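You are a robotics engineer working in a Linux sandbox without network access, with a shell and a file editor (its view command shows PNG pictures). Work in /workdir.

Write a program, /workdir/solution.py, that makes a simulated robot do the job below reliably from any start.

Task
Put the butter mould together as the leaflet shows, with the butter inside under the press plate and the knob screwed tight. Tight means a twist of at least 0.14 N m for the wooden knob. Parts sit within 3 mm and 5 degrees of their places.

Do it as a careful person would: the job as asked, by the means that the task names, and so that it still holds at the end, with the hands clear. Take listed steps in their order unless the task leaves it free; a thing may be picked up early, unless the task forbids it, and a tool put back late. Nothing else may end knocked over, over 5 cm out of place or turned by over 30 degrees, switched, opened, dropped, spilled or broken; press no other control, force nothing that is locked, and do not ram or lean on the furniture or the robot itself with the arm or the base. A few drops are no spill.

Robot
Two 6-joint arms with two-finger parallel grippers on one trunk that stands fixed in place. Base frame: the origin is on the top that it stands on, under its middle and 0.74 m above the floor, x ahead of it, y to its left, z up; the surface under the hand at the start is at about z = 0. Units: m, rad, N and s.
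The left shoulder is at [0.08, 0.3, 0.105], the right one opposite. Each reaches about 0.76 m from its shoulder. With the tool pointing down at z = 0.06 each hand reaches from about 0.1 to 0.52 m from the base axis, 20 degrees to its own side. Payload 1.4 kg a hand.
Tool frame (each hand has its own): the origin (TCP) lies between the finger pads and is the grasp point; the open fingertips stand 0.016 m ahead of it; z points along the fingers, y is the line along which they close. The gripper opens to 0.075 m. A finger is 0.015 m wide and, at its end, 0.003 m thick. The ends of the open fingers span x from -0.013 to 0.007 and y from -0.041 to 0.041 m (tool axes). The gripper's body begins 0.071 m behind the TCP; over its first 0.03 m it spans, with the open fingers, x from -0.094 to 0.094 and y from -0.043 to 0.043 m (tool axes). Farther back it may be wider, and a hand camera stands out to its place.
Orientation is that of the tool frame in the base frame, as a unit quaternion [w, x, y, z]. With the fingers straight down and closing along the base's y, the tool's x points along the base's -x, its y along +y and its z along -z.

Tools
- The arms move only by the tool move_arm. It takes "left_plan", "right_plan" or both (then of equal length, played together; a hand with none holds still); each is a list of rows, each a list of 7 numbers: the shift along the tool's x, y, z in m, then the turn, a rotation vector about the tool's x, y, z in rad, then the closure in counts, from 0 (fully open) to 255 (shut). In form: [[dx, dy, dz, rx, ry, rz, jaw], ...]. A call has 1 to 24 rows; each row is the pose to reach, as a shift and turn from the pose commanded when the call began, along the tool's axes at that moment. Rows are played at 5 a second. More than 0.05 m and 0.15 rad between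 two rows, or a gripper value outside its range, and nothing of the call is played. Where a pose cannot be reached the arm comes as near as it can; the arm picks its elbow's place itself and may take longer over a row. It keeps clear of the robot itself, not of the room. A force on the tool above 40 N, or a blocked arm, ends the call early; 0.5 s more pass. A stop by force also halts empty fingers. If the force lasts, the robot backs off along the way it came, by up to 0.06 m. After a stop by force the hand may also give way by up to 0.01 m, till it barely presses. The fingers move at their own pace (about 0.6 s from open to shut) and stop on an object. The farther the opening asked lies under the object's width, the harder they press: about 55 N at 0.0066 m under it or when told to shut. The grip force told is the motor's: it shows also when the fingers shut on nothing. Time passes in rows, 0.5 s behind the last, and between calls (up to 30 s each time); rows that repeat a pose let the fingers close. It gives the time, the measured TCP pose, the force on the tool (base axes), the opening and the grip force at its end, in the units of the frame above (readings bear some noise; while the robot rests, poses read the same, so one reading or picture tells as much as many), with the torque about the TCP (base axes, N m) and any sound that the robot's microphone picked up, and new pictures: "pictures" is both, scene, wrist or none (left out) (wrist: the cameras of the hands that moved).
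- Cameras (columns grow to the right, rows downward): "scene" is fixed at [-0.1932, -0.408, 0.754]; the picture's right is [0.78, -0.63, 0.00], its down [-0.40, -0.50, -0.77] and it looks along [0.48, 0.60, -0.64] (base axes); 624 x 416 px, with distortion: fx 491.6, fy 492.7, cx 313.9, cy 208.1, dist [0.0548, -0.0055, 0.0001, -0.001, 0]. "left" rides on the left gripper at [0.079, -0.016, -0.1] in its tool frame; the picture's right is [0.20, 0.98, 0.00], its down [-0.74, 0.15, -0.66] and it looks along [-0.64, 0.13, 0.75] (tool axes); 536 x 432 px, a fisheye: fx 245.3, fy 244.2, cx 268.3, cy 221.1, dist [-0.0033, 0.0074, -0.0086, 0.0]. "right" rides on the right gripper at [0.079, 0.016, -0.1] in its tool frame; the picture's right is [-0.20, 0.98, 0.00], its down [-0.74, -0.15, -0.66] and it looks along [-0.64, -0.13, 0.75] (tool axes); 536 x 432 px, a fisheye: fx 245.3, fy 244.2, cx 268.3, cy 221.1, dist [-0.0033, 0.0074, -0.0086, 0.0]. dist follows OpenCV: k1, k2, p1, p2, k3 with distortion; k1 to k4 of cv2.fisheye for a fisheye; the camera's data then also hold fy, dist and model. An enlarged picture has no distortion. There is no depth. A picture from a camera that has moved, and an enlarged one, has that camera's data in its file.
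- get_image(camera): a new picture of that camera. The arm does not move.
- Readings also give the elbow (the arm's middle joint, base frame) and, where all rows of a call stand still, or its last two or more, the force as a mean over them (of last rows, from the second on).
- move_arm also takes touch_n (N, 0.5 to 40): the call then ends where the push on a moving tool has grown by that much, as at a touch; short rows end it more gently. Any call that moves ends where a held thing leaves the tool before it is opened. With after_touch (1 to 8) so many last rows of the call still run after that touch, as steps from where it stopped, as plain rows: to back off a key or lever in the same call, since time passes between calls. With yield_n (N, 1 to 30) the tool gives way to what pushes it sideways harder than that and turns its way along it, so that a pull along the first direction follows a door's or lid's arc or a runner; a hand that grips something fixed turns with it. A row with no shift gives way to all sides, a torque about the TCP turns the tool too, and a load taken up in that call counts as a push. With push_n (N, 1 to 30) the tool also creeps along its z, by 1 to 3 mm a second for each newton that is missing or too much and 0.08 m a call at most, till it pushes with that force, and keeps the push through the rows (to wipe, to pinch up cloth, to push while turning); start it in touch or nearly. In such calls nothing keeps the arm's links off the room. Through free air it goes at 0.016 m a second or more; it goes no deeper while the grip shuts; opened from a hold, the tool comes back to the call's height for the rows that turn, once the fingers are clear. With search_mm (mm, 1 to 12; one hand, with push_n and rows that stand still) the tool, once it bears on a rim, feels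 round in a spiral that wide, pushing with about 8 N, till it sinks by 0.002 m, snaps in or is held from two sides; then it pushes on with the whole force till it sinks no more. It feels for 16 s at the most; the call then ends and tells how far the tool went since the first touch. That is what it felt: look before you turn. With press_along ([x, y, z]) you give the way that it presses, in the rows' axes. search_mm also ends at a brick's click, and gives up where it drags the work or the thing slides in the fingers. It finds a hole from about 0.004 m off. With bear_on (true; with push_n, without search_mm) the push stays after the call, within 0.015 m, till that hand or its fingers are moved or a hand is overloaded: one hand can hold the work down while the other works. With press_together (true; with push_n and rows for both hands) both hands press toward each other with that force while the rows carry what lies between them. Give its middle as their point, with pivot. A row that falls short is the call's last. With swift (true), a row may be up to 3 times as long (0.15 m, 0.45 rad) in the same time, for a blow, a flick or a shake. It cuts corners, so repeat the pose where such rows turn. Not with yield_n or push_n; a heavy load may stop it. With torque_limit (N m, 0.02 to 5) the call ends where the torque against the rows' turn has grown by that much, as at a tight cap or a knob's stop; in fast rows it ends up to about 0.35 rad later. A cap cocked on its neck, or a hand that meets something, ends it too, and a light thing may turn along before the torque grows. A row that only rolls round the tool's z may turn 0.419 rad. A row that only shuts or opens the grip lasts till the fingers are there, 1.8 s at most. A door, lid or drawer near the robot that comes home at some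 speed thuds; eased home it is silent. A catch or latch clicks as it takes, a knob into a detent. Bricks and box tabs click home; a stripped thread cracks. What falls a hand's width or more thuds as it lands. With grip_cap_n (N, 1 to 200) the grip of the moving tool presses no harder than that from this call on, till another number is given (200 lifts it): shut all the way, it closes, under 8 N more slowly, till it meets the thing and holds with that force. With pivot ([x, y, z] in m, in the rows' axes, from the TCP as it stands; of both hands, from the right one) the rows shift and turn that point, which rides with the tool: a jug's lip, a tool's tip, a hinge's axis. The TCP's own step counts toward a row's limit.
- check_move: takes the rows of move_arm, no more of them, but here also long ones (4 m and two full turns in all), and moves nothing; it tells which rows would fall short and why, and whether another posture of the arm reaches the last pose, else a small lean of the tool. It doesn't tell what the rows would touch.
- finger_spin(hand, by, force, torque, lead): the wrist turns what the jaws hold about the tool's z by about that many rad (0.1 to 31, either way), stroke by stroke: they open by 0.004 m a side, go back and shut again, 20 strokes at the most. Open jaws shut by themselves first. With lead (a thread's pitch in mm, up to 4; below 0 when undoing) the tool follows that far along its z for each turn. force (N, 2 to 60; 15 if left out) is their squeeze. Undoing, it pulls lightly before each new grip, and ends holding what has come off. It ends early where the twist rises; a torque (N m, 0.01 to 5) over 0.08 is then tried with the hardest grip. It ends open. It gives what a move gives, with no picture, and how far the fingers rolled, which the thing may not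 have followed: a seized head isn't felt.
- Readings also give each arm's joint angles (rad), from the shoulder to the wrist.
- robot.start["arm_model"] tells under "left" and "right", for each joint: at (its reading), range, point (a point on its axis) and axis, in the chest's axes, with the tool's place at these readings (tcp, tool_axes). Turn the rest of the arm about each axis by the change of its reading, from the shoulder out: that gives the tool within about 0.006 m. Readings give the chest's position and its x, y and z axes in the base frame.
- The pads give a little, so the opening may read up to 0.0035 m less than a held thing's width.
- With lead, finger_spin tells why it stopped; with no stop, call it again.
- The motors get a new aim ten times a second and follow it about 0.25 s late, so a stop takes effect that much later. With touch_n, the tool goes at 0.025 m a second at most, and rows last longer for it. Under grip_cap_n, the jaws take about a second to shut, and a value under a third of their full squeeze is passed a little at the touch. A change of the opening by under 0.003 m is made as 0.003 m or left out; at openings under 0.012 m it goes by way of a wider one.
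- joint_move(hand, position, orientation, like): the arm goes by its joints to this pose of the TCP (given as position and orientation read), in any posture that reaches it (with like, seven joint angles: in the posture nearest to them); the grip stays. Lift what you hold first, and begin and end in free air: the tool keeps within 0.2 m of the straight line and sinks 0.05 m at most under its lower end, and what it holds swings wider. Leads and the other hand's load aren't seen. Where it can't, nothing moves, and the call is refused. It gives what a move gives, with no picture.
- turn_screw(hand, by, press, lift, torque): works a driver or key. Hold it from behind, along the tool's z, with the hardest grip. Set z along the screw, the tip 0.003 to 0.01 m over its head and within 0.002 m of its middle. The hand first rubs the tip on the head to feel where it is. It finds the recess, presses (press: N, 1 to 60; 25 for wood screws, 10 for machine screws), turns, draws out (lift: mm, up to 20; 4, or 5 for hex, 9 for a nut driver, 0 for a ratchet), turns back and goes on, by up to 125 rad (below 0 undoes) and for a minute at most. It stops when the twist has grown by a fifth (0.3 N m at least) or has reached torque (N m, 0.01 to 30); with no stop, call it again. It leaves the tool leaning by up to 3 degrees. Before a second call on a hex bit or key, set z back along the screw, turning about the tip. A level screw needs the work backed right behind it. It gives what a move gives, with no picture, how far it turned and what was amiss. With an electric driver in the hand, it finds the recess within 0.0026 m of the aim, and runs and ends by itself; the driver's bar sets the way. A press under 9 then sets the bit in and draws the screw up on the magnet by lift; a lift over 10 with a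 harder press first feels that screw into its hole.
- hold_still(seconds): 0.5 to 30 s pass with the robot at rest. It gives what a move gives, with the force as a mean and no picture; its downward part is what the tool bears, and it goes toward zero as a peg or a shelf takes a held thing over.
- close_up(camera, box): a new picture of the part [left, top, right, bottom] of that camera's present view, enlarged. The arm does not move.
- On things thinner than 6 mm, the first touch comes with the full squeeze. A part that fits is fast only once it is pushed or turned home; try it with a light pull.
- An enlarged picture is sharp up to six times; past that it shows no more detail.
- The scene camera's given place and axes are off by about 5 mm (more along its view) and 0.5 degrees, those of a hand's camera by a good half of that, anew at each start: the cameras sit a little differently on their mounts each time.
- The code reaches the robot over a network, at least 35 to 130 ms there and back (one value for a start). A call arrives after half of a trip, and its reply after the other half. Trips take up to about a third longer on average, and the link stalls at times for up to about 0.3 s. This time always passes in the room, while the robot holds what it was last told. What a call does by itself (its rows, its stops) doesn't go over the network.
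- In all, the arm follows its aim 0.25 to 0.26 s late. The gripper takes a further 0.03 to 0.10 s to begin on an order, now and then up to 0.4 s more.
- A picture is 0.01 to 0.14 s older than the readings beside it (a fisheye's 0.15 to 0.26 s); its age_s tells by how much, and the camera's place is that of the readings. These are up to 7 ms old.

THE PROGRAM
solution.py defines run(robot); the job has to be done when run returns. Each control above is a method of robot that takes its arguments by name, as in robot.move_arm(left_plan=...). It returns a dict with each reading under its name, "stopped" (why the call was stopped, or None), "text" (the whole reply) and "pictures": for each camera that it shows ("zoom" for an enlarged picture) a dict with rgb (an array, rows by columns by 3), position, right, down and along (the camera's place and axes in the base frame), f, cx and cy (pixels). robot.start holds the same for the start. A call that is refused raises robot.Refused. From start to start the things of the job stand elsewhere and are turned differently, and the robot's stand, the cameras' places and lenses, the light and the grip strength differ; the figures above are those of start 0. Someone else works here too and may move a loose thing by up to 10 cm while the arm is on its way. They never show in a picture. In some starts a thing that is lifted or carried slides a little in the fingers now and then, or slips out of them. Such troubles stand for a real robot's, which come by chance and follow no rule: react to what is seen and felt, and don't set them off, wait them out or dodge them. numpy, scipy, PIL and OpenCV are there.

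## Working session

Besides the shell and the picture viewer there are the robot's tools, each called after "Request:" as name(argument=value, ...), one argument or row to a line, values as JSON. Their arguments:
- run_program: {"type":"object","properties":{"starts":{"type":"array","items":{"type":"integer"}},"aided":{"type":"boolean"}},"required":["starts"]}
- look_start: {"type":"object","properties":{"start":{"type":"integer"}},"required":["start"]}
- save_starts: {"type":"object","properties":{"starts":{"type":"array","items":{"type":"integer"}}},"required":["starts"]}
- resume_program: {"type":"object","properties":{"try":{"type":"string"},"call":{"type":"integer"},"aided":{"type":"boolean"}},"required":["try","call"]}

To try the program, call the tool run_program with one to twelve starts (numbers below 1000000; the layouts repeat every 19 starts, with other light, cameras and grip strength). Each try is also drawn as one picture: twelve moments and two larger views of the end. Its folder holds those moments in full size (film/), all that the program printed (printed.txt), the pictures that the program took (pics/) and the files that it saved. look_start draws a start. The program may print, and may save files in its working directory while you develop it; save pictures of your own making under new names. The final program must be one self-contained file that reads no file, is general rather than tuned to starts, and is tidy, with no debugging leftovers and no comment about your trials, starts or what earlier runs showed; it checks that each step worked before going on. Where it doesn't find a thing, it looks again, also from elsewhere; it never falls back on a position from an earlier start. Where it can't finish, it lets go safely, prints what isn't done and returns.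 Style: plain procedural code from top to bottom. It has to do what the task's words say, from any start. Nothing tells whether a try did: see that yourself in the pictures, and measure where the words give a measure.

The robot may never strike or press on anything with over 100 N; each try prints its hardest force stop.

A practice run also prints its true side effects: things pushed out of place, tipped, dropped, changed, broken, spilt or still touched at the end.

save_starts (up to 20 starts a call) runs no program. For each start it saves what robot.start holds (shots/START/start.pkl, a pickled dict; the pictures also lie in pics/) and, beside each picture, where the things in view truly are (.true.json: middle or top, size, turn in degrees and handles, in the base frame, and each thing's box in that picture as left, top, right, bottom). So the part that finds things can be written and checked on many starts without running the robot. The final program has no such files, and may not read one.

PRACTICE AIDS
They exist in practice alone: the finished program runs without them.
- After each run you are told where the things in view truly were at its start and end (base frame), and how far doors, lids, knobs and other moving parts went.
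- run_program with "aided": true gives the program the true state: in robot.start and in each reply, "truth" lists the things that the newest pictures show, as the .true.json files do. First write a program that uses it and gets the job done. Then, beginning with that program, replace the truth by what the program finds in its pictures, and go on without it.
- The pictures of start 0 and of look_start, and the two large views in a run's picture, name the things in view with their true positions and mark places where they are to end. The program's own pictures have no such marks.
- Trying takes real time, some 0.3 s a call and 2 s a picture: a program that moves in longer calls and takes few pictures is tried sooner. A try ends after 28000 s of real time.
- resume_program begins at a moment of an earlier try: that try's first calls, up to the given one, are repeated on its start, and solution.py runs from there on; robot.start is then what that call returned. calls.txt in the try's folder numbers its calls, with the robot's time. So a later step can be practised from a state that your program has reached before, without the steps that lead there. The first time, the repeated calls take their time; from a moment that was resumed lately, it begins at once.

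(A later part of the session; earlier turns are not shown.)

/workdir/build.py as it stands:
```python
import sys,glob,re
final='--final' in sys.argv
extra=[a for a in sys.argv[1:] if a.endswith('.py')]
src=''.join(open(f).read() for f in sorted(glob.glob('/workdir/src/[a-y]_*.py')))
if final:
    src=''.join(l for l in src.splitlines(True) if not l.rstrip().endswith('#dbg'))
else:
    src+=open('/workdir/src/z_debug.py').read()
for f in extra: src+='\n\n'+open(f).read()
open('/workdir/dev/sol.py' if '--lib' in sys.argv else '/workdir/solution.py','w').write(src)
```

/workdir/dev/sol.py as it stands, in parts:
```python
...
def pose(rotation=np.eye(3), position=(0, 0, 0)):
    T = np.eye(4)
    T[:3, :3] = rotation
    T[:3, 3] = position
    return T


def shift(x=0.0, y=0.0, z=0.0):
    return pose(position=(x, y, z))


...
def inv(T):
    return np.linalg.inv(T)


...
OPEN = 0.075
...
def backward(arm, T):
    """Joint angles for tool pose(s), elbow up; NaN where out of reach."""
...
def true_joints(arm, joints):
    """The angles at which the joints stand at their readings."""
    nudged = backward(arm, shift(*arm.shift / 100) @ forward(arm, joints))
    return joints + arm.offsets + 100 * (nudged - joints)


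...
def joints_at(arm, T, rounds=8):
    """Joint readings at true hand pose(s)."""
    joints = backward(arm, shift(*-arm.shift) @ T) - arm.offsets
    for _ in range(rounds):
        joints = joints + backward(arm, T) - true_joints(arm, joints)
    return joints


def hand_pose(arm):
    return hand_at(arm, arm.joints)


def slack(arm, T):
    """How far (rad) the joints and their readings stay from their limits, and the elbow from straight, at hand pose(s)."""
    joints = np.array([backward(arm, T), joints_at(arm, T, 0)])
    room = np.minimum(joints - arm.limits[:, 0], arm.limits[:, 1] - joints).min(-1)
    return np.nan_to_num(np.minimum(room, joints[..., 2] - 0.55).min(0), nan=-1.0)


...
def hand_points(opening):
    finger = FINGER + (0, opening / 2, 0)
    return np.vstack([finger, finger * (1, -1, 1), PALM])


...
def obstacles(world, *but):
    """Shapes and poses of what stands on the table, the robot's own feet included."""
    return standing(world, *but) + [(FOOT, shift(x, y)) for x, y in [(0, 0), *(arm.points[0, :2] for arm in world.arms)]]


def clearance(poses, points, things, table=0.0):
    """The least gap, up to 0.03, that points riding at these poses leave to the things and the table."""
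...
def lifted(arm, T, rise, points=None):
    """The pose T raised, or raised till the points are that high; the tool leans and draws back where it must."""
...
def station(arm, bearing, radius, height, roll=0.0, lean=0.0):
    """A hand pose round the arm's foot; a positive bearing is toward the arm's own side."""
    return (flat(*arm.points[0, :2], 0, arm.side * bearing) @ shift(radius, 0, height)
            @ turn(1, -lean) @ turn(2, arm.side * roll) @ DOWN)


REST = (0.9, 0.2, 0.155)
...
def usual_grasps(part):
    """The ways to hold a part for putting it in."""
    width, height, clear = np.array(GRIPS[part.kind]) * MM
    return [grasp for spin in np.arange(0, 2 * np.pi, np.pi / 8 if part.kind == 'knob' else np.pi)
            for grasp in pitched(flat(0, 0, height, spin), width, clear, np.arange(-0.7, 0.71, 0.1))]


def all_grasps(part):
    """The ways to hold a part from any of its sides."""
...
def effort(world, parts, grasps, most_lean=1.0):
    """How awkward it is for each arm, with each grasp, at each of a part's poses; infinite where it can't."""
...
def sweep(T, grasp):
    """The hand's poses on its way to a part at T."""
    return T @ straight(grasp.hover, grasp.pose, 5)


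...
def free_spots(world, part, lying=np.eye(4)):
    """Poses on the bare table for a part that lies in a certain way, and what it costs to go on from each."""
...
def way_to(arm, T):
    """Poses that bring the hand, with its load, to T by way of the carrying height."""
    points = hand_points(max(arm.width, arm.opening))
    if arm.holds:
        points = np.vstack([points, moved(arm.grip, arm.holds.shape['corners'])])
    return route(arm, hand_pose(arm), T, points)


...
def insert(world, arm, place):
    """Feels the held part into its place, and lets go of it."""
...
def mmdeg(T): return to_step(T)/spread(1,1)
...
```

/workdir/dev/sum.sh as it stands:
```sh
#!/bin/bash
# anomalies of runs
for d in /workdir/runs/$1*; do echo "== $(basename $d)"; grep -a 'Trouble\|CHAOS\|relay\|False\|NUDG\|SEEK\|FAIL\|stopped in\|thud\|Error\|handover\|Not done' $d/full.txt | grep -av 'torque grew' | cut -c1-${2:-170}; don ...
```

View /workdir/runs/032_start12/v004_seek_side.jpg

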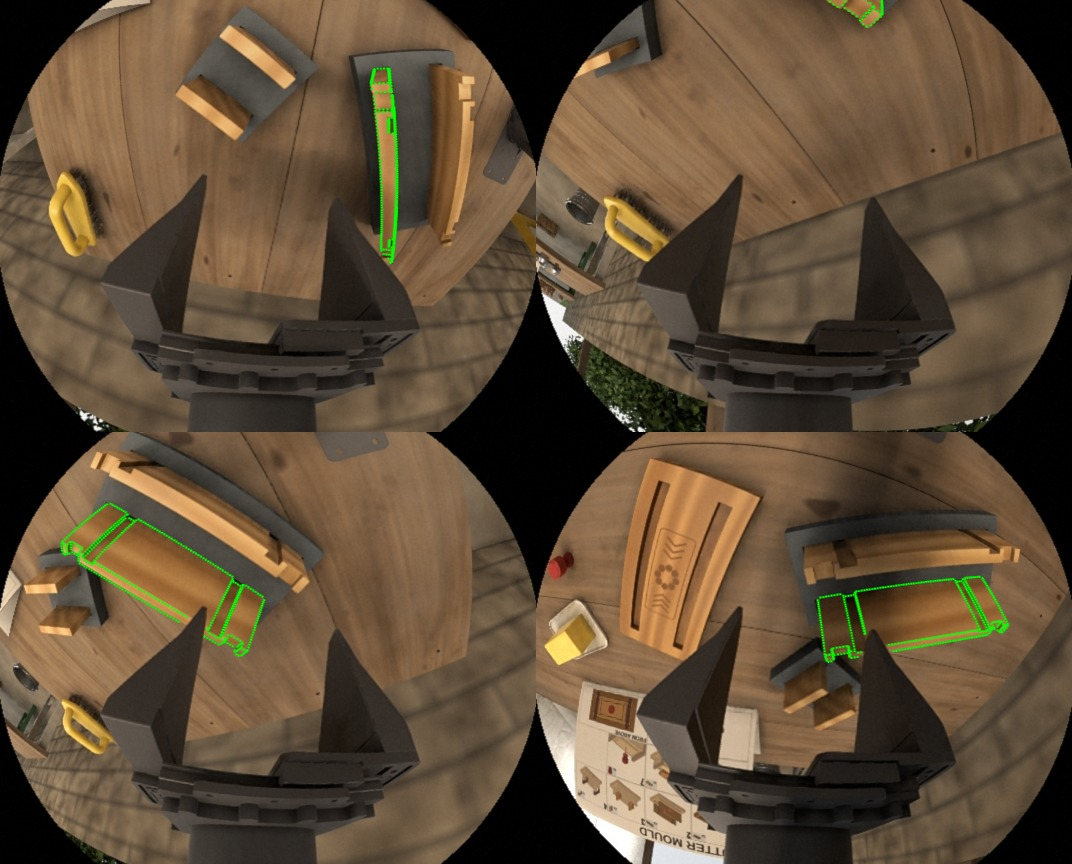

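```bash
cd /workdir; python3 build.py --lib; cat > dev/t_pick.py <<'E'
import sys;sys.path.insert(0,'/workdir/dev')
from sol import *
import sol,pickle
sys.modules['__main__'].__dict__.update({k:v for k,v in sol.__dict__.items() if not k.startswith('__')})
n,world=pickle.load(open('/workdir/runs/'+sys.argv[1]+'.pkl','rb'))
part=next(t for t in world.things if t.kind==sys.argv[2])
print(part.pose.round(3).tolist())
for name,gs in (('usual',usual_grasps(part)),('all',all_grasps(part))):
    c=effort(world,part.pose,gs)[...,0];print(name,len(gs),np.isfinite(c).sum(1))
    if name=='usual':
        for arm in world.arms[:1]:
            for g in gs[::2]:
                print(np.round(slack(arm,part.pose@g.pose),2),np.round(slack(arm,part.pose@g.hover),2),np.degrees(backward(arm,part.pose@g.hover)))
    for g in np.nonzero(np.isfinite(c).any(0))[0][:20]:
        gr=gs[g];print('  ',gr.width,[round(clearance(sweep(part.pose,gr),hand_points(min(OPEN,gr.width+r)),obstacles(world,part)+[(part.shape,part.pose)],-0.003)*1e3,1) for r in (.02,.008)])
print(np.degrees(world.arms[0].limits).T)
E
python3 dev/t_pick.py 032_start12/trouble55 side
```

```text
[[-0.419, -0.851, 0.315, 0.264], [0.908, -0.393, 0.144, 0.417], [0.001, 0.347, 0.938, 0.018], [0.0, 0.0, 0.0, 1.0]]
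usual 30 [0 0]
-0.01 -0.17 [-13.6  20.8  90.   97.6 125.5 103. ]
0.04 -0.12 [-19.7  18.8  89.3  94.7 116.9  95.4]
0.08 -0.09 [-26.2  18.1  89.   92.9 107.7  88.7]
0.09 -0.07 [-32.7  18.4  89.   92.   98.5  82.5]
0.09 -0.07 [-39.   19.9  89.   92.1  89.4  76.7]
0.07 -0.09 [-44.7  22.5  89.   93.2  80.6  71.1]
0.03 -0.12 [-49.9  25.8  89.5  94.9  72.3  65.3]
-0.01 -0.16 [-54.3  29.8  90.5  97.   64.6  59.3]
-0.05 -0.21 [ -39.8   22.4   86.2   99.9   61.9 -105.9]
0.01 -0.14 [-33.6  19.8  87.3  96.3  70.4 -98.7]
0.06 -0.1 [-27.1  18.3  88.8  93.5  79.4 -92.2]
0.1 -0.06 [-20.6  17.9  90.7  91.6  88.6 -86.1]
0.11 -0.05 [-14.4  18.8  92.1  91.   97.8 -80.2]
0.1 -0.06 [ -8.7  20.7  93.8  91.2 106.7 -74.2]
0.08 -0.07 [ -3.7  23.6  95.8  91.9 115.1 -68.1]
all 498 [0 0]
[[-148.  -88.    2.  -88.    2. -118.]
 [ 173.  118.  175.   88.  178.  118.]]
```

```bash
cd /workdir; dev/sum.sh 025 110; dev/sum.sh 026 110; dev/sum.sh 027 110; dev/sum.sh 028 110; dev/sum.sh 032 110 | grep -a "==\|slipped"
```

```text
== 025_start0
FAIL neither hand reaches the place of the side
== 025_start3
TRIAL side False 7.2 [0.8 0.2 3.2 1.  2.2 0.1] [('true 0', 3)]
FAIL neither hand reaches the place of the side
== 025_start5
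== 025_start7
TRIAL side False 9.1 [ 4.  -1.6  8.8  0.1  0.2  0.1] [('true 9', 0)]
pick clamp right pitch 0.0 width 0.014 relay
TRIAL clamp False 13.0 [-0.7 -0.  12.2 -1.8 -0.6 -0.1] [('true 6', 2)]
TRIAL clamp False 13.5 [-1.2  0.1 12.8 -1.3 -0.5  0.2] [('true 6', 2)]
TRIAL clamp False 5.9 [ 0.5  2.1  5.5 -2.2 -0.1 -0.1] [('true 6', 2)]
  refit clamp 0.62 294 [17.7  2.2 -2.3  3.   0.2  0.1] ['0.55', '0.59', '0.62', '0.56'] NUDGED 0.48
== 026_start0
pick side left pitch 0.0 width 0.014 relay
pick clamp right pitch 0.4 width 0.014 relay
  refit clamp 0.56 306 [17.3 -1.9 -5.1 -0.5 -0.   0. ] ['0.51', '0.55', '0.56', '0.51'] NUDGED 0.52
  refit butter 0.55 248 [-17.1   0.3   6.3   1.2   0.3  -0.2] ['0.45', '0.55', '0.43', '0.43'] NUDGED 0.44
pick plate right pitch 0.0 width 0.054 relay
== 026_start10
  refit clamp 0.66 266 [21.9 -3.6  0.7 -4.  -0.3 -0.1] ['0.61', '0.54', '0.66', '0.59'] NUDGED 0.57
== 026_start11
  refit clamp 0.68 270 [-34.9  -1.7  -1.1  -3.3  -0.1  -0.2] ['0.68', '0.48', '0.45', '0.44'] NUDGED 0.58
 mould 0.45  refit clamp 0.44 243 [25.8 -1.7  0.1 -2.5  0.5 -0.1] ['0.18', '0.21', '0.44', '0.43'] NUDGED 0.30
  refit butter 0.52 255 [-11.5  -0.1   5.1   0.2   0.    0. ] ['0.37', '0.52', '0.45', '0.44'] NUDGED 0.48
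SEEK knob 0.64 [223.5 229.2 100.3] [-0.  0.  1.] ('err', array([-0.4,  0.3,  0.3]), 'tilt', 0, 'vs 0')
== 026_start3
pick side left pitch 0.1 width 0.014 relay
TRIAL clamp False 7.3 [ 0.4 -0.6  6.6  1.1 -0.6 -0.4] [('true 6', 2)]
TRIAL clamp False 7.1 [ 0.8 -2.8  6.6  0.8 -0.4 -0.3] [('true 6', 2)]
== 026_start4
  refit clamp 0.65 298 [17.9 -3.7 -3.7 -3.5 -0.1 -0.1] ['0.34', '0.54', '0.65', '0.52'] NUDGED 0.53
== 026_start8
  refit clamp 0.70 293 [17.8 -3.2 -3.6 -3.9  0.1 -0.1] ['0.42', '0.52', '0.70', '0.68'] NUDGED 0.63
== 027_start1
   [call 226 move_arm: stopped in row 13 (right hand): the held thing left the tool; the commanded pose is now
Trouble: a move was stopped: stopped in row 13 (right hand): the held thing left the tool; the commanded pose 
Trouble: the butter slipped out of the fingers.
SEEK butter 0.32 [360.9  17.6  57.6] [ 1.   0.1 -0. ] ('err', array([-65.2, -21.8,  32.1]), 'tilt', 0, 'vs 91'
SEEK butter 0.62 [441.   69.9  27.7] [-0.  1. -0.] ('err', array([ 0.6, -0.7,  1.7]), 'tilt', 0, 'vs 92')
== 027_start2
== 027_start6
pick clamp right pitch 0.0 width 0.014 relay
   [call 237 move_arm: stopped in row 16 (right hand): the held thing left the tool; the commanded pose is now
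Trouble: the butter slipped out of the fingers.
SEEK butter 0.66 [384.4 166.9   1.8] [0. 0. 1.] ('err', array([-3.6, -1. ,  0.8]), 'tilt', 90, 'vs 0')
   [call 259 move_arm: stopped in row 11 (left hand): the held thing left the tool; the commanded pose is now 
Trouble: the butter slipped out of the fingers.
SEEK butter 0.70 [351.8 178.8   3.1] [ 0. -0.  1.] ('err', array([-34.6,   9.7, -11.9]), 'tilt', 91, 'vs 1')
Trouble: the knob is not where it was.
SEEK knob 0.50 [413. 110.   9.] [-0.8  0.2  0.6] ('err', array([-1.4,  0.4, -1.1]), 'tilt', 54, 'vs 55')
pick knob left pitch 0.0 width 0.032 relay
== 027_start9
TRIAL side False 9.0 [ 0.6 -1.4  8.1 -1.4 -0.4 -0.3] [('true 8', 1)]
TRIAL clamp False 4.2 [0.3 3.  3.6 1.4 0.4 0.7] [('true 6', 1)]
== 028_start12
CHAOS drop ('side', 2) 0.50 [304.4 317.7 111.7]
Trouble: dropped on purpose.
SEEK side 0.57 [311.5 330.1  24. ] [0. 0. 1.] ('err', array([2.7, 3.1, 0. ]), 'tilt', 0, 'vs 0')
CHAOS drop ('side', 1) 0.24 [244.3 396.  106.6]
Trouble: dropped on purpose.
SEEK side 0.56 [249.6 397.5  30.8] [0. 1. 0.] ('err', array([ 2.7,  2.9, -0.1]), 'tilt', 90, 'vs 90')
pick side left pitch 0.0 width 0.07 handover
   [call 114 move_arm: stopped in row 5 (left hand): the held thing left the tool; the commanded pose is now t
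Trouble: the side slipped out of the fingers.
SEEK side 0.61 [255.6 394.5  31.1] [ 0.  1. -0.] ('err', array([3.6, 1.7, 0.1]), 'tilt', 90, 'vs 90')
pick side left pitch 0.2 width 0.07 handover
Trouble: the side lies another way round.
pick side left pitch 0.0 width 0.07 handover
CHAOS drop ('end', 2) 0.34 [426.5 303.3 121.2]
Trouble: dropped on purpose.
SEEK end 0.61 [375.7 277.5   5.9] [-0.  1.  0.] ('err', array([1.4, 1.4, 0.2]), 'tilt', 90, 'vs 89')
pick end left pitch 0.0 width 0.06 handover
CHAOS drop ('end', 1) 0.42 [422.8 294.5 105.6]
Trouble: dropped on purpose.
SEEK end 0.46 [544.2 233.6   4.1] [-0. -1.  0.] ('err', array([ 2.2, -1.1, -1.7]), 'tilt', 90, 'vs 90')
pick end left pitch 0.3 width 0.065 handover
NUDGED end ['0.12', '0.16', '0.25', '0.10', '0.05']
Trouble: the end is not where it was.
SEEK end 0.39 [285.  205.6  78.2] [-0.  -0.3 -1. ] ('err', array([ 47.7,  44.5, -10.6]), 'tilt', 7, 'vs 164')
SEEK end 0.36 [340.  201.9  21.4] [-0.  -0.2  1. ] ('err', array([-29.9,  67.2, -39.3]), 'tilt', 49, 'vs 12')
SEEK end 0.53 [272.  209.8  82. ] [-0.   0.1 -1. ] ('err', array([32. , 38.1, -7.9]), 'tilt', 7, 'vs 174')
Trouble: neither hand can get at the end.
Trouble: neither hand can get at the end.
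Trouble: neither hand can get at the end.
Trouble: neither hand can get at the end.
Trouble: neither hand can get at the end.
Trouble: limit.
Not done: end (1), clamp (2), butter (1), plate (1), knob (1)
== 028_start13
CHAOS drop ('side', 2) 0.36 [311.7 221.3 108.4]
Trouble: dropped on purpose.
SEEK side 0.58 [312.3 222.4  24.2] [-0. -0.  1.] ('err', array([-0.6,  0.7,  0.2]), 'tilt', 0, 'vs 0')
   [call 154 move_arm: None | ['heard: thud']]
CHAOS drop ('end', 1) 0.25 [441.9 272.8 106.9]
Trouble: dropped on purpose.
SEEK end 0.47 [432.7 268.7  70. ] [-0.4 -0.3 -0.9] ('err', array([ 6.4, -9.9, -2.8]), 'tilt', 13, 'vs 153')
   [call 202 move_arm: None | ['heard: thud']]
CHAOS drop ('clamp', 2) 0.42 [344.6  10.3 125.9]
Trouble: dropped on purpose.
SEEK clamp 0.58 [366.2 -22.8  10.3] [-0. -1. -0.] ('err', array([-1.8, -1. ,  2.8]), 'tilt', 90, 'vs 92')
pick clamp right pitch 0.0 width 0.015 handover
   [call 314 move_arm: None | ['heard: thud']]
CHAOS drop ('butter', 1) 0.73 [296.4 -41.5 104.2]
Trouble: dropped on purpose.
SEEK butter 0.68 [295.4 -50.1   1.5] [-0.  0.  1.] ('err', array([-0.3,  0.1,  1.5]), 'tilt', 0, 'vs 1')
   [call 370 move_arm: None | ['heard: thud']]
CHAOS drop ('plate', 1) 0.26 [ 380.4 -365.7  103.6]
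Trouble: dropped on purpose.
SEEK plate 0.64 [ 376.1 -367.5    0.6] [0. 0. 1.] ('err', array([-0.8, -0.2,  0.6]), 'tilt', 0, 'vs 1')
TRIAL plate False 7.1 [ 2.4 -0.6  4.  -0.1  3.   0.3] [('true 2', 1)]
   [call 440 move_arm: None | ['heard: thud']]
CHAOS drop ('knob', 1) 0.54 [ 355.4 -107.1  109.6]
Trouble: dropped on purpose.
SEEK knob 0.55 [419.8 -19.6  37.7] [ 0.   0.1 -1. ] ('err', array([-0.6, -0.3, -0.2]), 'tilt', 180, 'vs 176')
pick knob right pitch 0.5 width 0.026000000000000002 handover
== 028_start14
   [call 131 move_arm: None | ['heard: thud']]
CHAOS drop ('end', 1) 0.55 [388.5 163.6 111.2]
Trouble: dropped on purpose.
SEEK end 0.55 [470.1  63.7   4.7] [ 0.  1. -0.] ('err', array([-1.2, -2.7, -1.5]), 'tilt', 90, 'vs 90')
pick end left pitch 0.2 width 0.065 handover
Trouble: the clamp is not where it was.
SEEK clamp 0.53 [488.2  41.7   7.2] [-0.  1. -0.] ('err', array([-2.1, -0.8,  0.1]), 'tilt', 90, 'vs 90')
pick clamp left pitch 0.3 width 0.04 handover
   [call 231 move_arm: stopped in row 6 (left hand): the held thing left the tool; the commanded pose is now t
Trouble: the clamp slipped out of the fingers.
SEEK clamp 0.55 [483.   79.4   7.1] [-0.  1. -0.] ('err', array([-2.4,  0.2,  0.1]), 'tilt', 90, 'vs 90')
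pick clamp left pitch 0.2 width 0.04 handover
CHAOS drop ('clamp', 1) 0.72 [301.4  14.  113.8]
Trouble: dropped on purpose.
SEEK clamp 0.50 [331.1 -31.3   6.7] [0. 1. 0.] ('err', array([-0.9,  0.7,  0.2]), 'tilt', 90, 'vs 89')
pick clamp right pitch 0.3 width 0.04 handover
   [call 411 move_arm: None | ['heard: thud']]
CHAOS drop ('butter', 1) 0.24 [406.3 -63.3 108.1]
Trouble: dropped on purpose.
SEEK butter 0.60 [391.  -66.5  29.1] [ 0.1 -1.   0.1] ('err', array([ 0.3,  0.1, -1. ]), 'tilt', 10, 'vs 83')
   [call 468 move_arm: None | ['heard: thud']]
CHAOS drop ('plate', 1) 0.31 [ 379.1 -302.1  109.1]
Trouble: dropped on purpose.
SEEK plate 0.67 [ 375.5 -303.4    0.2] [-0. -0.  1.] ('err', array([-1.3, -0.4,  0.2]), 'tilt', 0, 'vs 0')
   [call 519 move_arm: None | ['heard: thud']]
CHAOS drop ('knob', 1) 0.58 [449.5  29.1 118.4]
Trouble: dropped on purpose.
SEEK knob 0.40 [447.1  27.    1. ] [-0.  0.  1.] ('err', array([-2.4,  0.8,  1. ]), 'tilt', 0, 'vs 3')
SEEK knob 0.56 [448.4  27.5  -0.6] [0. 0. 1.] ('err', array([-1.5,  0.6, -0.6]), 'tilt', 0, 'vs 0')
Trouble: the knob is not where it was.
SEEK knob 0.23 [521.8 102.6  19.1] [-0.9  0.5  0.1] ('err', array([2.7, 6.2, 2.9]), 'tilt', 0, 'vs 82')
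SEEK knob 0.52 [519.4  77.1  -0.1] [-0.  0.  1.] ('err', array([-3. , -0.8, -0.1]), 'tilt', 0, 'vs 2')
== 028_start15
   [call 46 move_arm: None | ['heard: thud']]
CHAOS drop ('side', 2) 0.35 [376.7 419.6 119.9]
Trouble: dropped on purpose.
SEEK side 0.45 [379.4 332.   39.3] [ 0.  -0.9 -0.5] ('err', array([-43.5, -44. ,   1.1]), 'tilt', 62, 'vs 117'
pick side left pitch 0.5 width 0.07 handover
   [call 59 move_arm: stopped in row 6 (left hand): the force on the tool passed its limit at 40 N (the readin
Trouble: a move was stopped: stopped in row 6 (left hand): the force on the tool passed its limit at 40 N (the
pick side left pitch 0.7 width 0.07 handover
NUDGED side ['0.32', '0.23', '0.49', '0.23', '0.39']
Trouble: the side is not where it was.
SEEK side 0.66 [236.7  20.3  10.8] [-0.  1.  0.] ('err', array([-2.8,  0.6,  4. ]), 'tilt', 90, 'vs 90')
pick side left pitch 0.2 width 0.07 handover
Trouble: the side lies another way round.
pick side left pitch 0.0 width 0.07 handover
CHAOS drop ('side', 1) 0.64 [311.8 390.5 133.1]
Trouble: dropped on purpose.
SEEK side 0.59 [333.6 403.8   8.8] [ 0. -1. -0.] ('err', array([0. , 0.5, 0.7]), 'tilt', 90, 'vs 92')
pick side left pitch 0.2 width 0.07 handover
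CHAOS drop ('end', 2) 0.15 [512.  353.3  85.4]
Trouble: dropped on purpose.
SEEK end 0.47 [406.2 274.2  59.4] [-0.  0. -1.] ('err', array([-1. , -0.9, -0.6]), 'tilt', 180, 'vs 179')
TRIAL end False 59.1 [-0.8  1.  56.7 -1.9  3.9 -0.5] [('true 59', 178)]
TRIAL end False 58.3 [-4.8  1.5 58.1 -0.8  0.3  0.3] [('true 59', 179)]
TRIAL end False 58.4 [-3.9  0.4 58.  -1.   0.4 -0.4] [('true 59', 179)]
TRIAL end False 59.2 [-4.9 -0.2 58.2 -1.5  1.6 -0.3] [('true 59', 178)]
TRIAL end False 58.2 [-4.7  2.5 57.9 -0.8  0.5 -0.6] [('true 59', 179)]
TRIAL end False 59.5 [-0.5 -1.3 57.9 -1.4  2.6 -0.1] [('true 60', 179)]
Trouble: the end does not go into its place.
TRIAL end False 59.9 [ 4.3 -1.  58.   0.8 -3.2 -0.4] [('true 59', 179)]
TRIAL end False 60.6 [ 4.9 -1.7 59.3  1.1 -2.1  0. ] [('true 59', 179)]
TRIAL end False 59.6 [ 6.2 -0.3 59.   1.4 -0.8 -0. ] [('true 59', 178)]
TRIAL end False 60.0 [ 4.6 -2.5 57.9  1.  -3.5  0. ] [('true 59', 178)]
TRIAL end False 58.8 [ 6.2 -0.8 58.3  1.  -0.7  0.1] [('true 59', 179)]
TRIAL end False 58.8 [ 6.4 -2.5 58.2  1.1 -0.9 -0.1] [('true 59', 179)]
Trouble: the end does not go into its place.
TRIAL end False 59.4 [ 5.1 -1.  58.9  1.2 -0.7 -0.2] [('true 60', 179)]
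TRIAL end False 58.7 [ 3.9 -0.2 58.2  1.3 -0.7 -0.2] [('true 59', 179)]
TRIAL end False 58.8 [ 3.4  0.2 58.3  1.5 -0.7 -0.1] [('true 59', 179)]
TRIAL end False 58.3 [ 3.3 -1.9 58.   0.8 -0.3 -0.2] [('true 59', 179)]
TRIAL end False 58.8 [ 4.1  1.3 58.3  1.1 -0.5  0.2] [('true 59', 179)]
TRIAL end False 58.8 [-0.8 -2.  56.8  2.4 -3.2 -0.3] [('true 59', 178)]
Trouble: the end does not go into its place.
TRIAL end False 59.2 [-1.3 -1.2 57.9 -1.8  1.9 -0. ] [('true 60', 178)]
TRIAL end False 58.1 [-4.7 -0.  57.8 -1.2  0.4 -0.4] [('true 59', 179)]
TRIAL end False 59.1 [-3.2  1.1 58.3 -1.5  1.1  0.1] [('true 59', 179)]
TRIAL end False 59.5 [ 0.  -0.8 58.  -1.7  2.4 -0.4] [('true 60', 179)]
TRIAL end False 58.2 [-2.9  1.5 57.8 -1.1  0.5 -0.4] [('true 59', 179)]
TRIAL end False 58.9 [-4.6 -1.8 58.5 -1.3  0.5 -0.5] [('true 59', 178)]
Trouble: the end does not go into its place.
TRIAL end False 59.3 [ 6.5 -1.5 58.5  1.1 -1.1  0.4] [('true 59', 179)]
TRIAL end False 59.5 [ 7.5 -1.6 58.9  0.9 -0.9  0.2] [('true 59', 178)]
TRIAL end False 59.8 [ 8.1 -0.8 59.   1.1 -1.2  0.2] [('true 59', 178)]
TRIAL end False 59.0 [ 2.4 -1.2 58.8  1.1 -0.2 -0.4] [('true 59', 179)]
TRIAL end False 59.0 [ 3.8 -1.5 58.7  1.3  0.4 -0.4] [('true 59', 178)]
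TRIAL end False 59.1 [ 2.8  0.4 58.8  1.1  0.3 -0.3] [('true 59', 179)]
TRIAL end False 58.9 [ 4.  -2.1 58.5  1.1 -0.6 -0.3] [('true 59', 178)]
TRIAL end False 59.8 [ 0.3  1.1 58.4  1.7 -2.2 -0.2] [('true 60', 178)]
Trouble: the fingers missed the end.
Trouble: the fingers missed the end.
Trouble: limit.
Not done: end (2), clamp (2), butter (1), plate (1), knob (1)
== 032_start12
== 032_start16
Trouble: the knob slipped out of the fingers.
== 032_start17
Trouble: the side slipped out of the fingers.
Trouble: the side slipped out of the fingers.
== 032_start18
Trouble: the side slipped out of the fingers.
Trouble: the side slipped out of the fingers.
```

```bash
cd /workdir; grep -a -n -A45 "CHECKPOINT knob1\|CHAOS drop ('knob" runs/032_start16/full.txt | cut -c1-220 | head -70; grep -a -n -A45 "CHAOS drop ('knob" runs/032_start18/full.txt | cut -c1-220 | head -30; ls runs/032_start18/*seek*
```

```text
214:CHECKPOINT knob1 502
215-pick knob right pitch 0.0 width 0.032 
216-  refit knob 0.64 0.38 185 [-0.7  1.3  0.5 -0.   0.2  0.1]
217-  alike ['72']
218-  refit knob 0.61 0.52 182 [ 0.5  0.5 -0.1 -0.1 -0.   0. ]
219-  width 0.0299 200 52.6
220:CHAOS drop ('knob', 1) 0.60 [ 344.2 -120.4  114.9]
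221-Trouble: dropped on purpose.
222-CHECKPOINT trouble513 513
223-  search ['0.44', '0.43', '0.44', '0.45', '0.41', '0.44', '0.05', '0.05']
224-SEEK knob 0.44 (0.41 0.46) [ 500.4 -153.2   15.2] [-0.8 -0.5 -0. ] ('err', array([ 0.6, -1. , -1.1]), 'tilt', 90, 'vs 91')
225-  search ['0.46', '0.46', '0.45', '0.47', '0.35', '0.45', '0.05', '0.06']
226-SEEK knob 0.46 (0.43 0.48) [ 499.7 -152.2   16.1] [ 0.7 -0.7 -0. ] ('err', array([-0.2, -0.3, -0.6]), 'tilt', 90, 'vs 92')
227-pick knob right pitch 0.3 width 0.026000000000000002 handover
228-  refit knob 0.59 0.54 177 [ 0.7  2.8 -1.1 -0.6  1.4  0.2]
229-  alike ['64']
230-  refit knob 0.50 0.44 187 [ 0.3 -0.9 -0.2 -0.  -1.4 -0.4]
231-  refit knob 0.47 0.43 181 [-0.  -0.1 -0.5 -0.3  0.3 -0.1]
232-  width 0.0245 200 52.1
233-   [call 563 move_arm: stopped in row 4 (right hand): the held thing left the tool; the commanded pose is now the measured one | []]
234-Trouble: the knob slipped out of the fingers.
235-CHECKPOINT trouble563 563
236-  search ['0.46', '0.45', '0.46', '0.32', '0.31', '0.34', '0.05', '0.07']
237-SEEK knob 0.44 (0.40 0.49) [ 503.9 -157.    34.4] [ 0.6 -0.2 -0.7] ('err', array([ 0.1,  0.7, -1.6]), 'tilt', 135, 'vs 137')
238-  search ['0.48', '0.36', '0.48', '0.50', '0.33', '0.37', '0.06', '0.07']
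239-SEEK knob 0.49 (0.46 0.52) [ 503.7 -157.3   34.8] [-0.1  0.7 -0.7] ('err', array([-0.1,  0.3, -1.2]), 'tilt', 135, 'vs 138')
240-pick knob right pitch 0.4 width 0.026000000000000002 handover
241-  refit knob 0.35 0.15 138 [-2.1  0.9 -0.7 -0.6  1.9 -0.1]
242-  alike ['8']
243-  refit knob 0.34 0.15 139 [ 1.4  0.  -0.5 -0.3 -3.1 -0.1]
244-  refit knob 0.54 0.38 143 [ 0.4 -0.3 -0.6  0.4  3.8 -0.7]
245-  width 0.0245 200 51.9
246-Trouble: the way is out of reach.
247-CHECKPOINT trouble610 610
248-Trouble: the way is out of reach.
249-CHECKPOINT trouble610 610
250-Trouble: the way is out of reach.
251-CHECKPOINT trouble610 610
252-Trouble: the way is out of reach.
253-CHECKPOINT trouble610 610
254-Trouble: the way is out of reach.
255-CHECKPOINT trouble610 610
256-Trouble: limit.
257-CHECKPOINT trouble610 610
258-Trouble: the way is out of reach.
259-CHECKPOINT trouble610 610
260-Trouble: the way is out of reach.
261-CHECKPOINT trouble610 610
262-Not done: knob (1)
201:CHAOS drop ('knob', 1) 0.47 [474.4 -10.2 105.5]
202-Trouble: dropped on purpose.
203-CHECKPOINT trouble499 499
204-  search ['0.18', '0.22', '0.19', '0.21', '0.17', '0.20', '0.05', '0.00']
205-SEEK knob 0.19 (0.19 0.20) [507.8  -5.2  27.7] [ 0.1  0.8 -0.5] ('err', array([-2.1, -4.6, -2.4]), 'tilt', 67, 'vs 122')
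206-  search ['0.33', '0.22', '0.21', '0.18', '0.30', '0.11', '0.05', '0.06']
207-SEEK knob 0.37 (0.34 0.41) [474.5 -12.6  11.2] [0.2 0.9 0.3] ('err', array([-3.5, -1.7, -2.4]), 'tilt', 67, 'vs 70')
208-  search ['0.25', '0.17', '0.21', '0.15', '0.21', '0.19', '0.07', '0.06']
209-SEEK knob 0.23 (0.21 0.24) [492.6  17.4  35.6] [ 0.8  0.3 -0.6] ('err', array([1.9, 5.2, 4.7]), 'tilt', 67, 'vs 125')
210-Trouble: the knob is nowhere to be seen.
211-CHECKPOINT trouble570 570
212-  search ['0.14', '0.16', '0.20', '0.20', '0.15', '0.21', '-0.01', '0.00']
213-SEEK knob 0.17 (0.19 0.16) [505.    1.2  31.5] [ 0.7  0.3 -0.6] ('err', array([-3.9,  1.2,  0.2]), 'tilt', 67, 'vs 127')
214-  search ['0.39', '0.32', '0.21', '0.20', '0.18', '0.21', '0.06', '0.06']
215-SEEK knob 0.36 (0.34 0.38) [473.7  -9.8   9.2] [-0.8 -0.5  0.4] ('err', array([-3.9, -0.7, -3.3]), 'tilt', 67, 'vs 67')
216-  search ['0.22', '0.24', '0.18', '0.17', '0.22', '0.23', '0.06', '0.05']
217-SEEK knob 0.24 (0.26 0.23) [503.6   1.6  31.1] [ 0.3  0.8 -0.6] ('err', array([-5.6,  2.1,  0. ]), 'tilt', 67, 'vs 126')
218-Trouble: the knob is nowhere to be seen.
219-CHECKPOINT trouble640 640
220-  search ['0.19', '0.17', '0.16', '0.17', '0.17', '0.17', '0.05', '0.00']
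221-SEEK knob 0.19 (0.18 0.20) [490.3   3.8  43.4] [-0.3 -0.5 -0.8] ('err', array([-4. , -3.9,  7.7]), 'tilt', 67, 'vs 146')
222-  search ['0.21', '0.13', '0.23', '0.37', '0.14', '0.32', '0.05', '0.05']
223-SEEK knob 0.37 (0.35 0.40) [473.8 -11.   10.9] [-0.9  0.1  0.3] ('err', array([-3.4, -1.9, -2.6]), 'tilt', 67, 'vs 70')
224-  search ['0.20', '0.20', '0.20', '0.18', '0.22', '0.18', '0.06', '0.05']
225-SEEK knob 0.21 (0.21 0.21) [495.8  17.6  35.3] [-0.5  0.6 -0.5] ('err', array([4.2, 4.9, 4.9]), 'tilt', 67, 'vs 123')
226-Trouble: the knob is nowhere to be seen.
227-CHECKPOINT trouble710 710
228-  search ['0.16', '0.30', '0.16', '0.17', '0.18', '0.14', '0.00', '0.00']
229-SEEK knob 0.31 (0.27 0.35) [475.5 -11.3  11.4] [-0.7  0.6  0.4] ('err', array([-2.2, -2.1, -1.1]), 'tilt', 67, 'vs 67')
230-  search ['0.29', '0.24', '0.38', '0.18', '0.27', '0.27', '0.05', '0.06']
runs/032_start18/k004_seek.pkl
runs/032_start18/k014_seek.pkl
runs/032_start18/k050_seek.pkl
runs/032_start18/k066_seek.pkl
runs/032_start18/k085_seek.pkl
runs/032_start18/k095_seek.pkl
runs/032_start18/k096_seek.pkl
runs/032_start18/k097_seek.pkl
runs/032_start18/k098_seek.pkl
runs/032_start18/k099_seek.pkl
runs/032_start18/k100_seek.pkl
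runs/032_start18/k101_seek.pkl
runs/032_start18/k102_seek.pkl
runs/032_start18/k103_seek.pkl
runs/032_start18/k104_seek.pkl
runs/032_start18/k105_seek.pkl
runs/032_start18/k106_seek.pkl
runs/032_start18/k107_seek.pkl
runs/032_start18/k108_seek.pkl
runs/032_start18/k109_seek.pkl
runs/032_start18/k110_seek.pkl
runs/032_start18/k111_seek.pkl
runs/032_start18/k112_seek.pkl
runs/032_start18/v004_seek_side.jpg
runs/032_start18/v014_seek_side.jpg
runs/032_start18/v050_seek_clamp.jpg
runs/032_start18/v066_seek_clamp.jpg
runs/032_start18/v085_seek_plate.jpg
runs/032_start18/v095_seek_knob.jpg
runs/032_start18/v096_seek_knob.jpg
runs/032_start18/v097_seek_knob.jpg
runs/032_start18/v098_seek_knob.jpg
runs/032_start18/v099_seek_knob.jpg
runs/032_start18/v100_seek_knob.jpg
runs/032_start18/v101_seek_knob.jpg
runs/032_start18/v102_seek_knob.jpg
runs/032_start18/v103_seek_knob.jpg
runs/032_start18/v104_seek_knob.jpg
runs/032_start18/v105_seek_knob.jpg
runs/032_start18/v106_seek_knob.jpg
runs/032_start18/v107_seek_knob.jpg
runs/032_start18/v108_seek_knob.jpg
runs/032_start18/v109_seek_knob.jpg
runs/032_start18/v110_seek_knob.jpg
runs/032_start18/v111_seek_knob.jpg
runs/032_start18/v112_seek_knob.jpg
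```

View /workdir/runs/032_start18/v096_seek_knob.jpg

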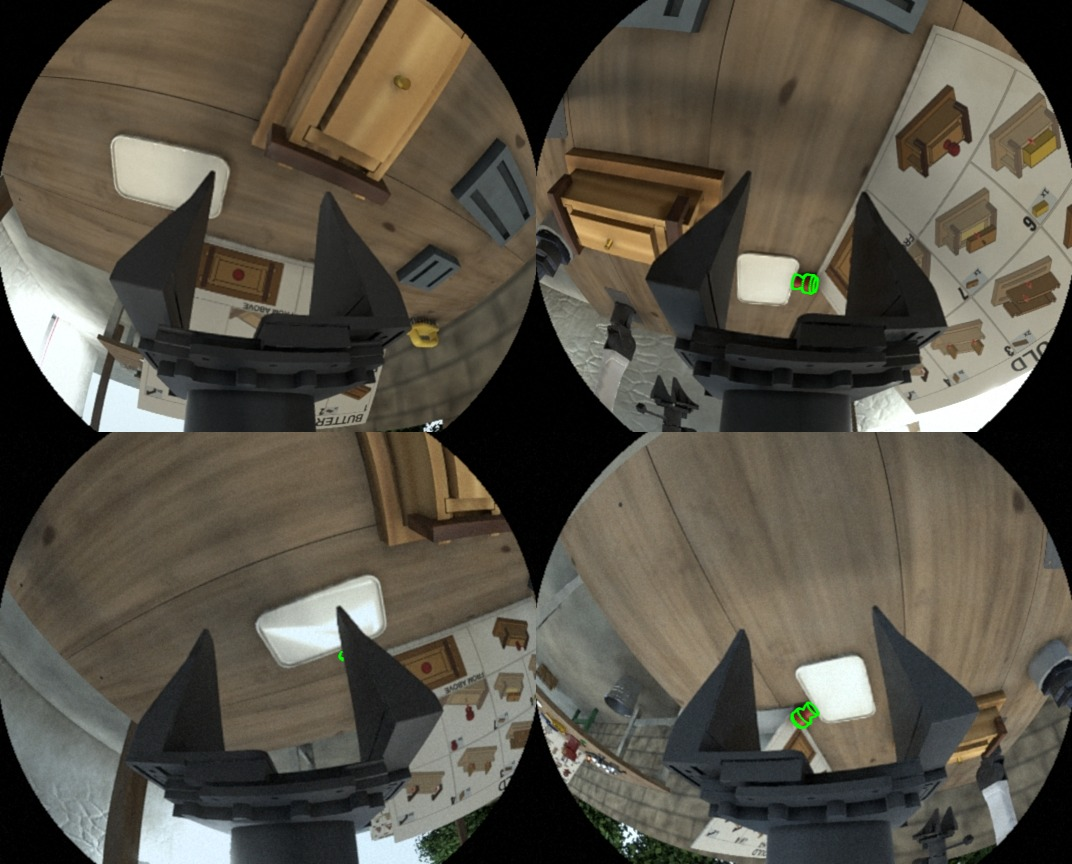

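```bash
cd /workdir; cat > dev/t_reach.py <<'E'
import sys;sys.path.insert(0,'/workdir/dev')
from sol import *
import sol,pickle
sys.modules['__main__'].__dict__.update({k:v for k,v in sol.__dict__.items() if not k.startswith('__')})
n,world=pickle.load(open('/workdir/runs/032_start16/trouble610.pkl','rb'))
arm=world.arms[1];print(arm.holds and arm.holds.kind,np.degrees(arm.joints),np.degrees(true_joints(arm,arm.joints)),slack(arm,hand_pose(arm)),arm.shift*1e3,np.degrees(arm.offsets))
T=lifted(arm,hand_pose(arm),.02);print(mmdeg(inv(hand_pose(arm))@T),slack(arm,T),np.degrees(joints_at(arm,T)))
W=way_to(arm,station(arm,*REST));print(np.degrees(joints_at(arm,W))[:8],np.degrees(backward(arm,W))[:8])
for k in range(9): print(k,np.degrees(joints_at(arm,hand_pose(arm),k)))
E
python3 dev/t_reach.py; grep -a -n "" runs/032_start16/calls.txt | tail -12
```

```text
knob [16.6 39.4 65.5 60.2 93.7 20.4] [18.1 36.5 70.1 55.5 95.6 19.8] 0.48894015129384494 [-12.4   5.   -1.5] [ 0.4 -0.1 -0.5 -2.5  1.6 -1.6]
[ -6.4   0.4 -18.9  -0.   -0.    0. ] 0.4077158283414073 [16.6 39.6 60.6 64.9 93.7 20.4]
[[16.6 40.2 61.3 63.6 93.7 20.4]
 [16.7 41.  57.  67.  93.7 20.4]
 [16.7 41.9 52.6 70.6 93.7 20.4]
 [16.7 42.9 48.  74.2 93.7 20.4]
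 [16.7 44.1 43.1 78.  93.7 20.4]
 [16.7 45.6 37.4 82.1 93.7 20.4]
 [16.7 50.6 24.7 89.9 93.7 20.4]
 [12.9 44.2 35.9 86.1 93.5 19.4]] [[18.1 37.1 66.2 58.7 95.6 19.8]
 [18.1 37.6 62.4 61.9 95.6 19.8]
 [18.1 38.2 58.6 65.2 95.6 19.8]
 [18.1 38.8 54.8 68.4 95.6 19.8]
 [18.1 39.4 50.9 71.7 95.6 19.8]
 [18.1 40.  47.1 74.9 95.6 19.8]
 [18.1 40.6 43.3 78.1 95.6 19.8]
 [14.2 38.  46.6 78.4 95.3 18.7]]
0 [16.6 39.3 65.8 60.  93.7 20.4]
1 [16.6 39.4 65.6 60.2 93.7 20.4]
2 [16.6 39.4 65.5 60.2 93.7 20.4]
3 [16.6 39.4 65.5 60.2 93.7 20.4]
4 [16.6 39.4 65.5 60.2 93.7 20.4]
5 [16.6 39.4 65.5 60.2 93.7 20.4]
6 [16.6 39.4 65.5 60.2 93.7 20.4]
7 [16.6 39.4 65.5 60.2 93.7 20.4]
8 [16.6 39.4 65.5 60.2 93.7 20.4]
603:603 1145.9 s get_image
604:604 1146.0 s close_up
605:605 1148.0 s move_arm
606:606 1148.0 s get_image
607:607 1148.1 s close_up
608:608 1149.4 s move_arm
609:609 1150.6 s move_arm
610:610 1152.3 s move_arm
611:611 1156.1 s move_arm
612:612 1157.1 s move_arm
613:613 1159.5 s move_arm
614:614 1164.3 s move_arm
```

```bash
cd /workdir; cat >> dev/t_reach.py <<'E'
print('---');J=joints_at(arm,W);bad=np.isnan(J).any(1)|(abs(J-arm.limits.mean(1))>np.ptp(arm.limits,axis=1)/2+.02).any(1);print(np.nonzero(bad))
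for k in (0,1,2,3,5,8,12,20): print(k,np.degrees(joints_at(arm,W[6],k)))
print(slack(arm,W).round(2).tolist())
for T in free_spots(world,arm.holds)[0][:5]:
    try: J=joints_at(arm,way_to(arm,shift(z=.02)@T@inv(arm.grip)));print(np.isnan(J).any(1).nonzero(),np.degrees(J[:,3].max()))
    except Trouble as e: print(e)
E
python3 dev/t_reach.py | sed -n '/---/,$p'
```

```text
---
(array([6]),)
0 [16.6 45.8 34.3 84.9 93.7 20.4]
1 [16.6 46.9 32.2 86.1 93.7 20.4]
2 [16.6 47.5 30.8 86.8 93.7 20.4]
3 [16.6 48.  29.8 87.3 93.7 20.4]
5 [16.7 48.9 28.1 88.1 93.7 20.4]
8 [16.7 50.6 24.7 89.9 93.7 20.4]
12 [    16.4   7519.4 -15324.2   7969.9     93.7     20.2]
20 [ 1.8e+04  7.6e+19 -1.5e+20  7.9e+19  8.6e+02  1.8e+04]
[0.43, 0.37, 0.31, 0.25, 0.19, 0.12, 0.05, 0.06, 0.06, 0.06, 0.06, 0.06, 0.06, 0.06, 0.06, 0.06, 0.06, 0.06, 0.06, 0.06, 0.06, 0.05, 0.05, 0.05, 0.05, 0.05]
the way is out of reach
(array([], dtype=int64),) 1.8374620392540116e+16
the way is out of reach
(array([], dtype=int64),) 142.26423744041355
(array([], dtype=int64),) 89.91348741036659
```

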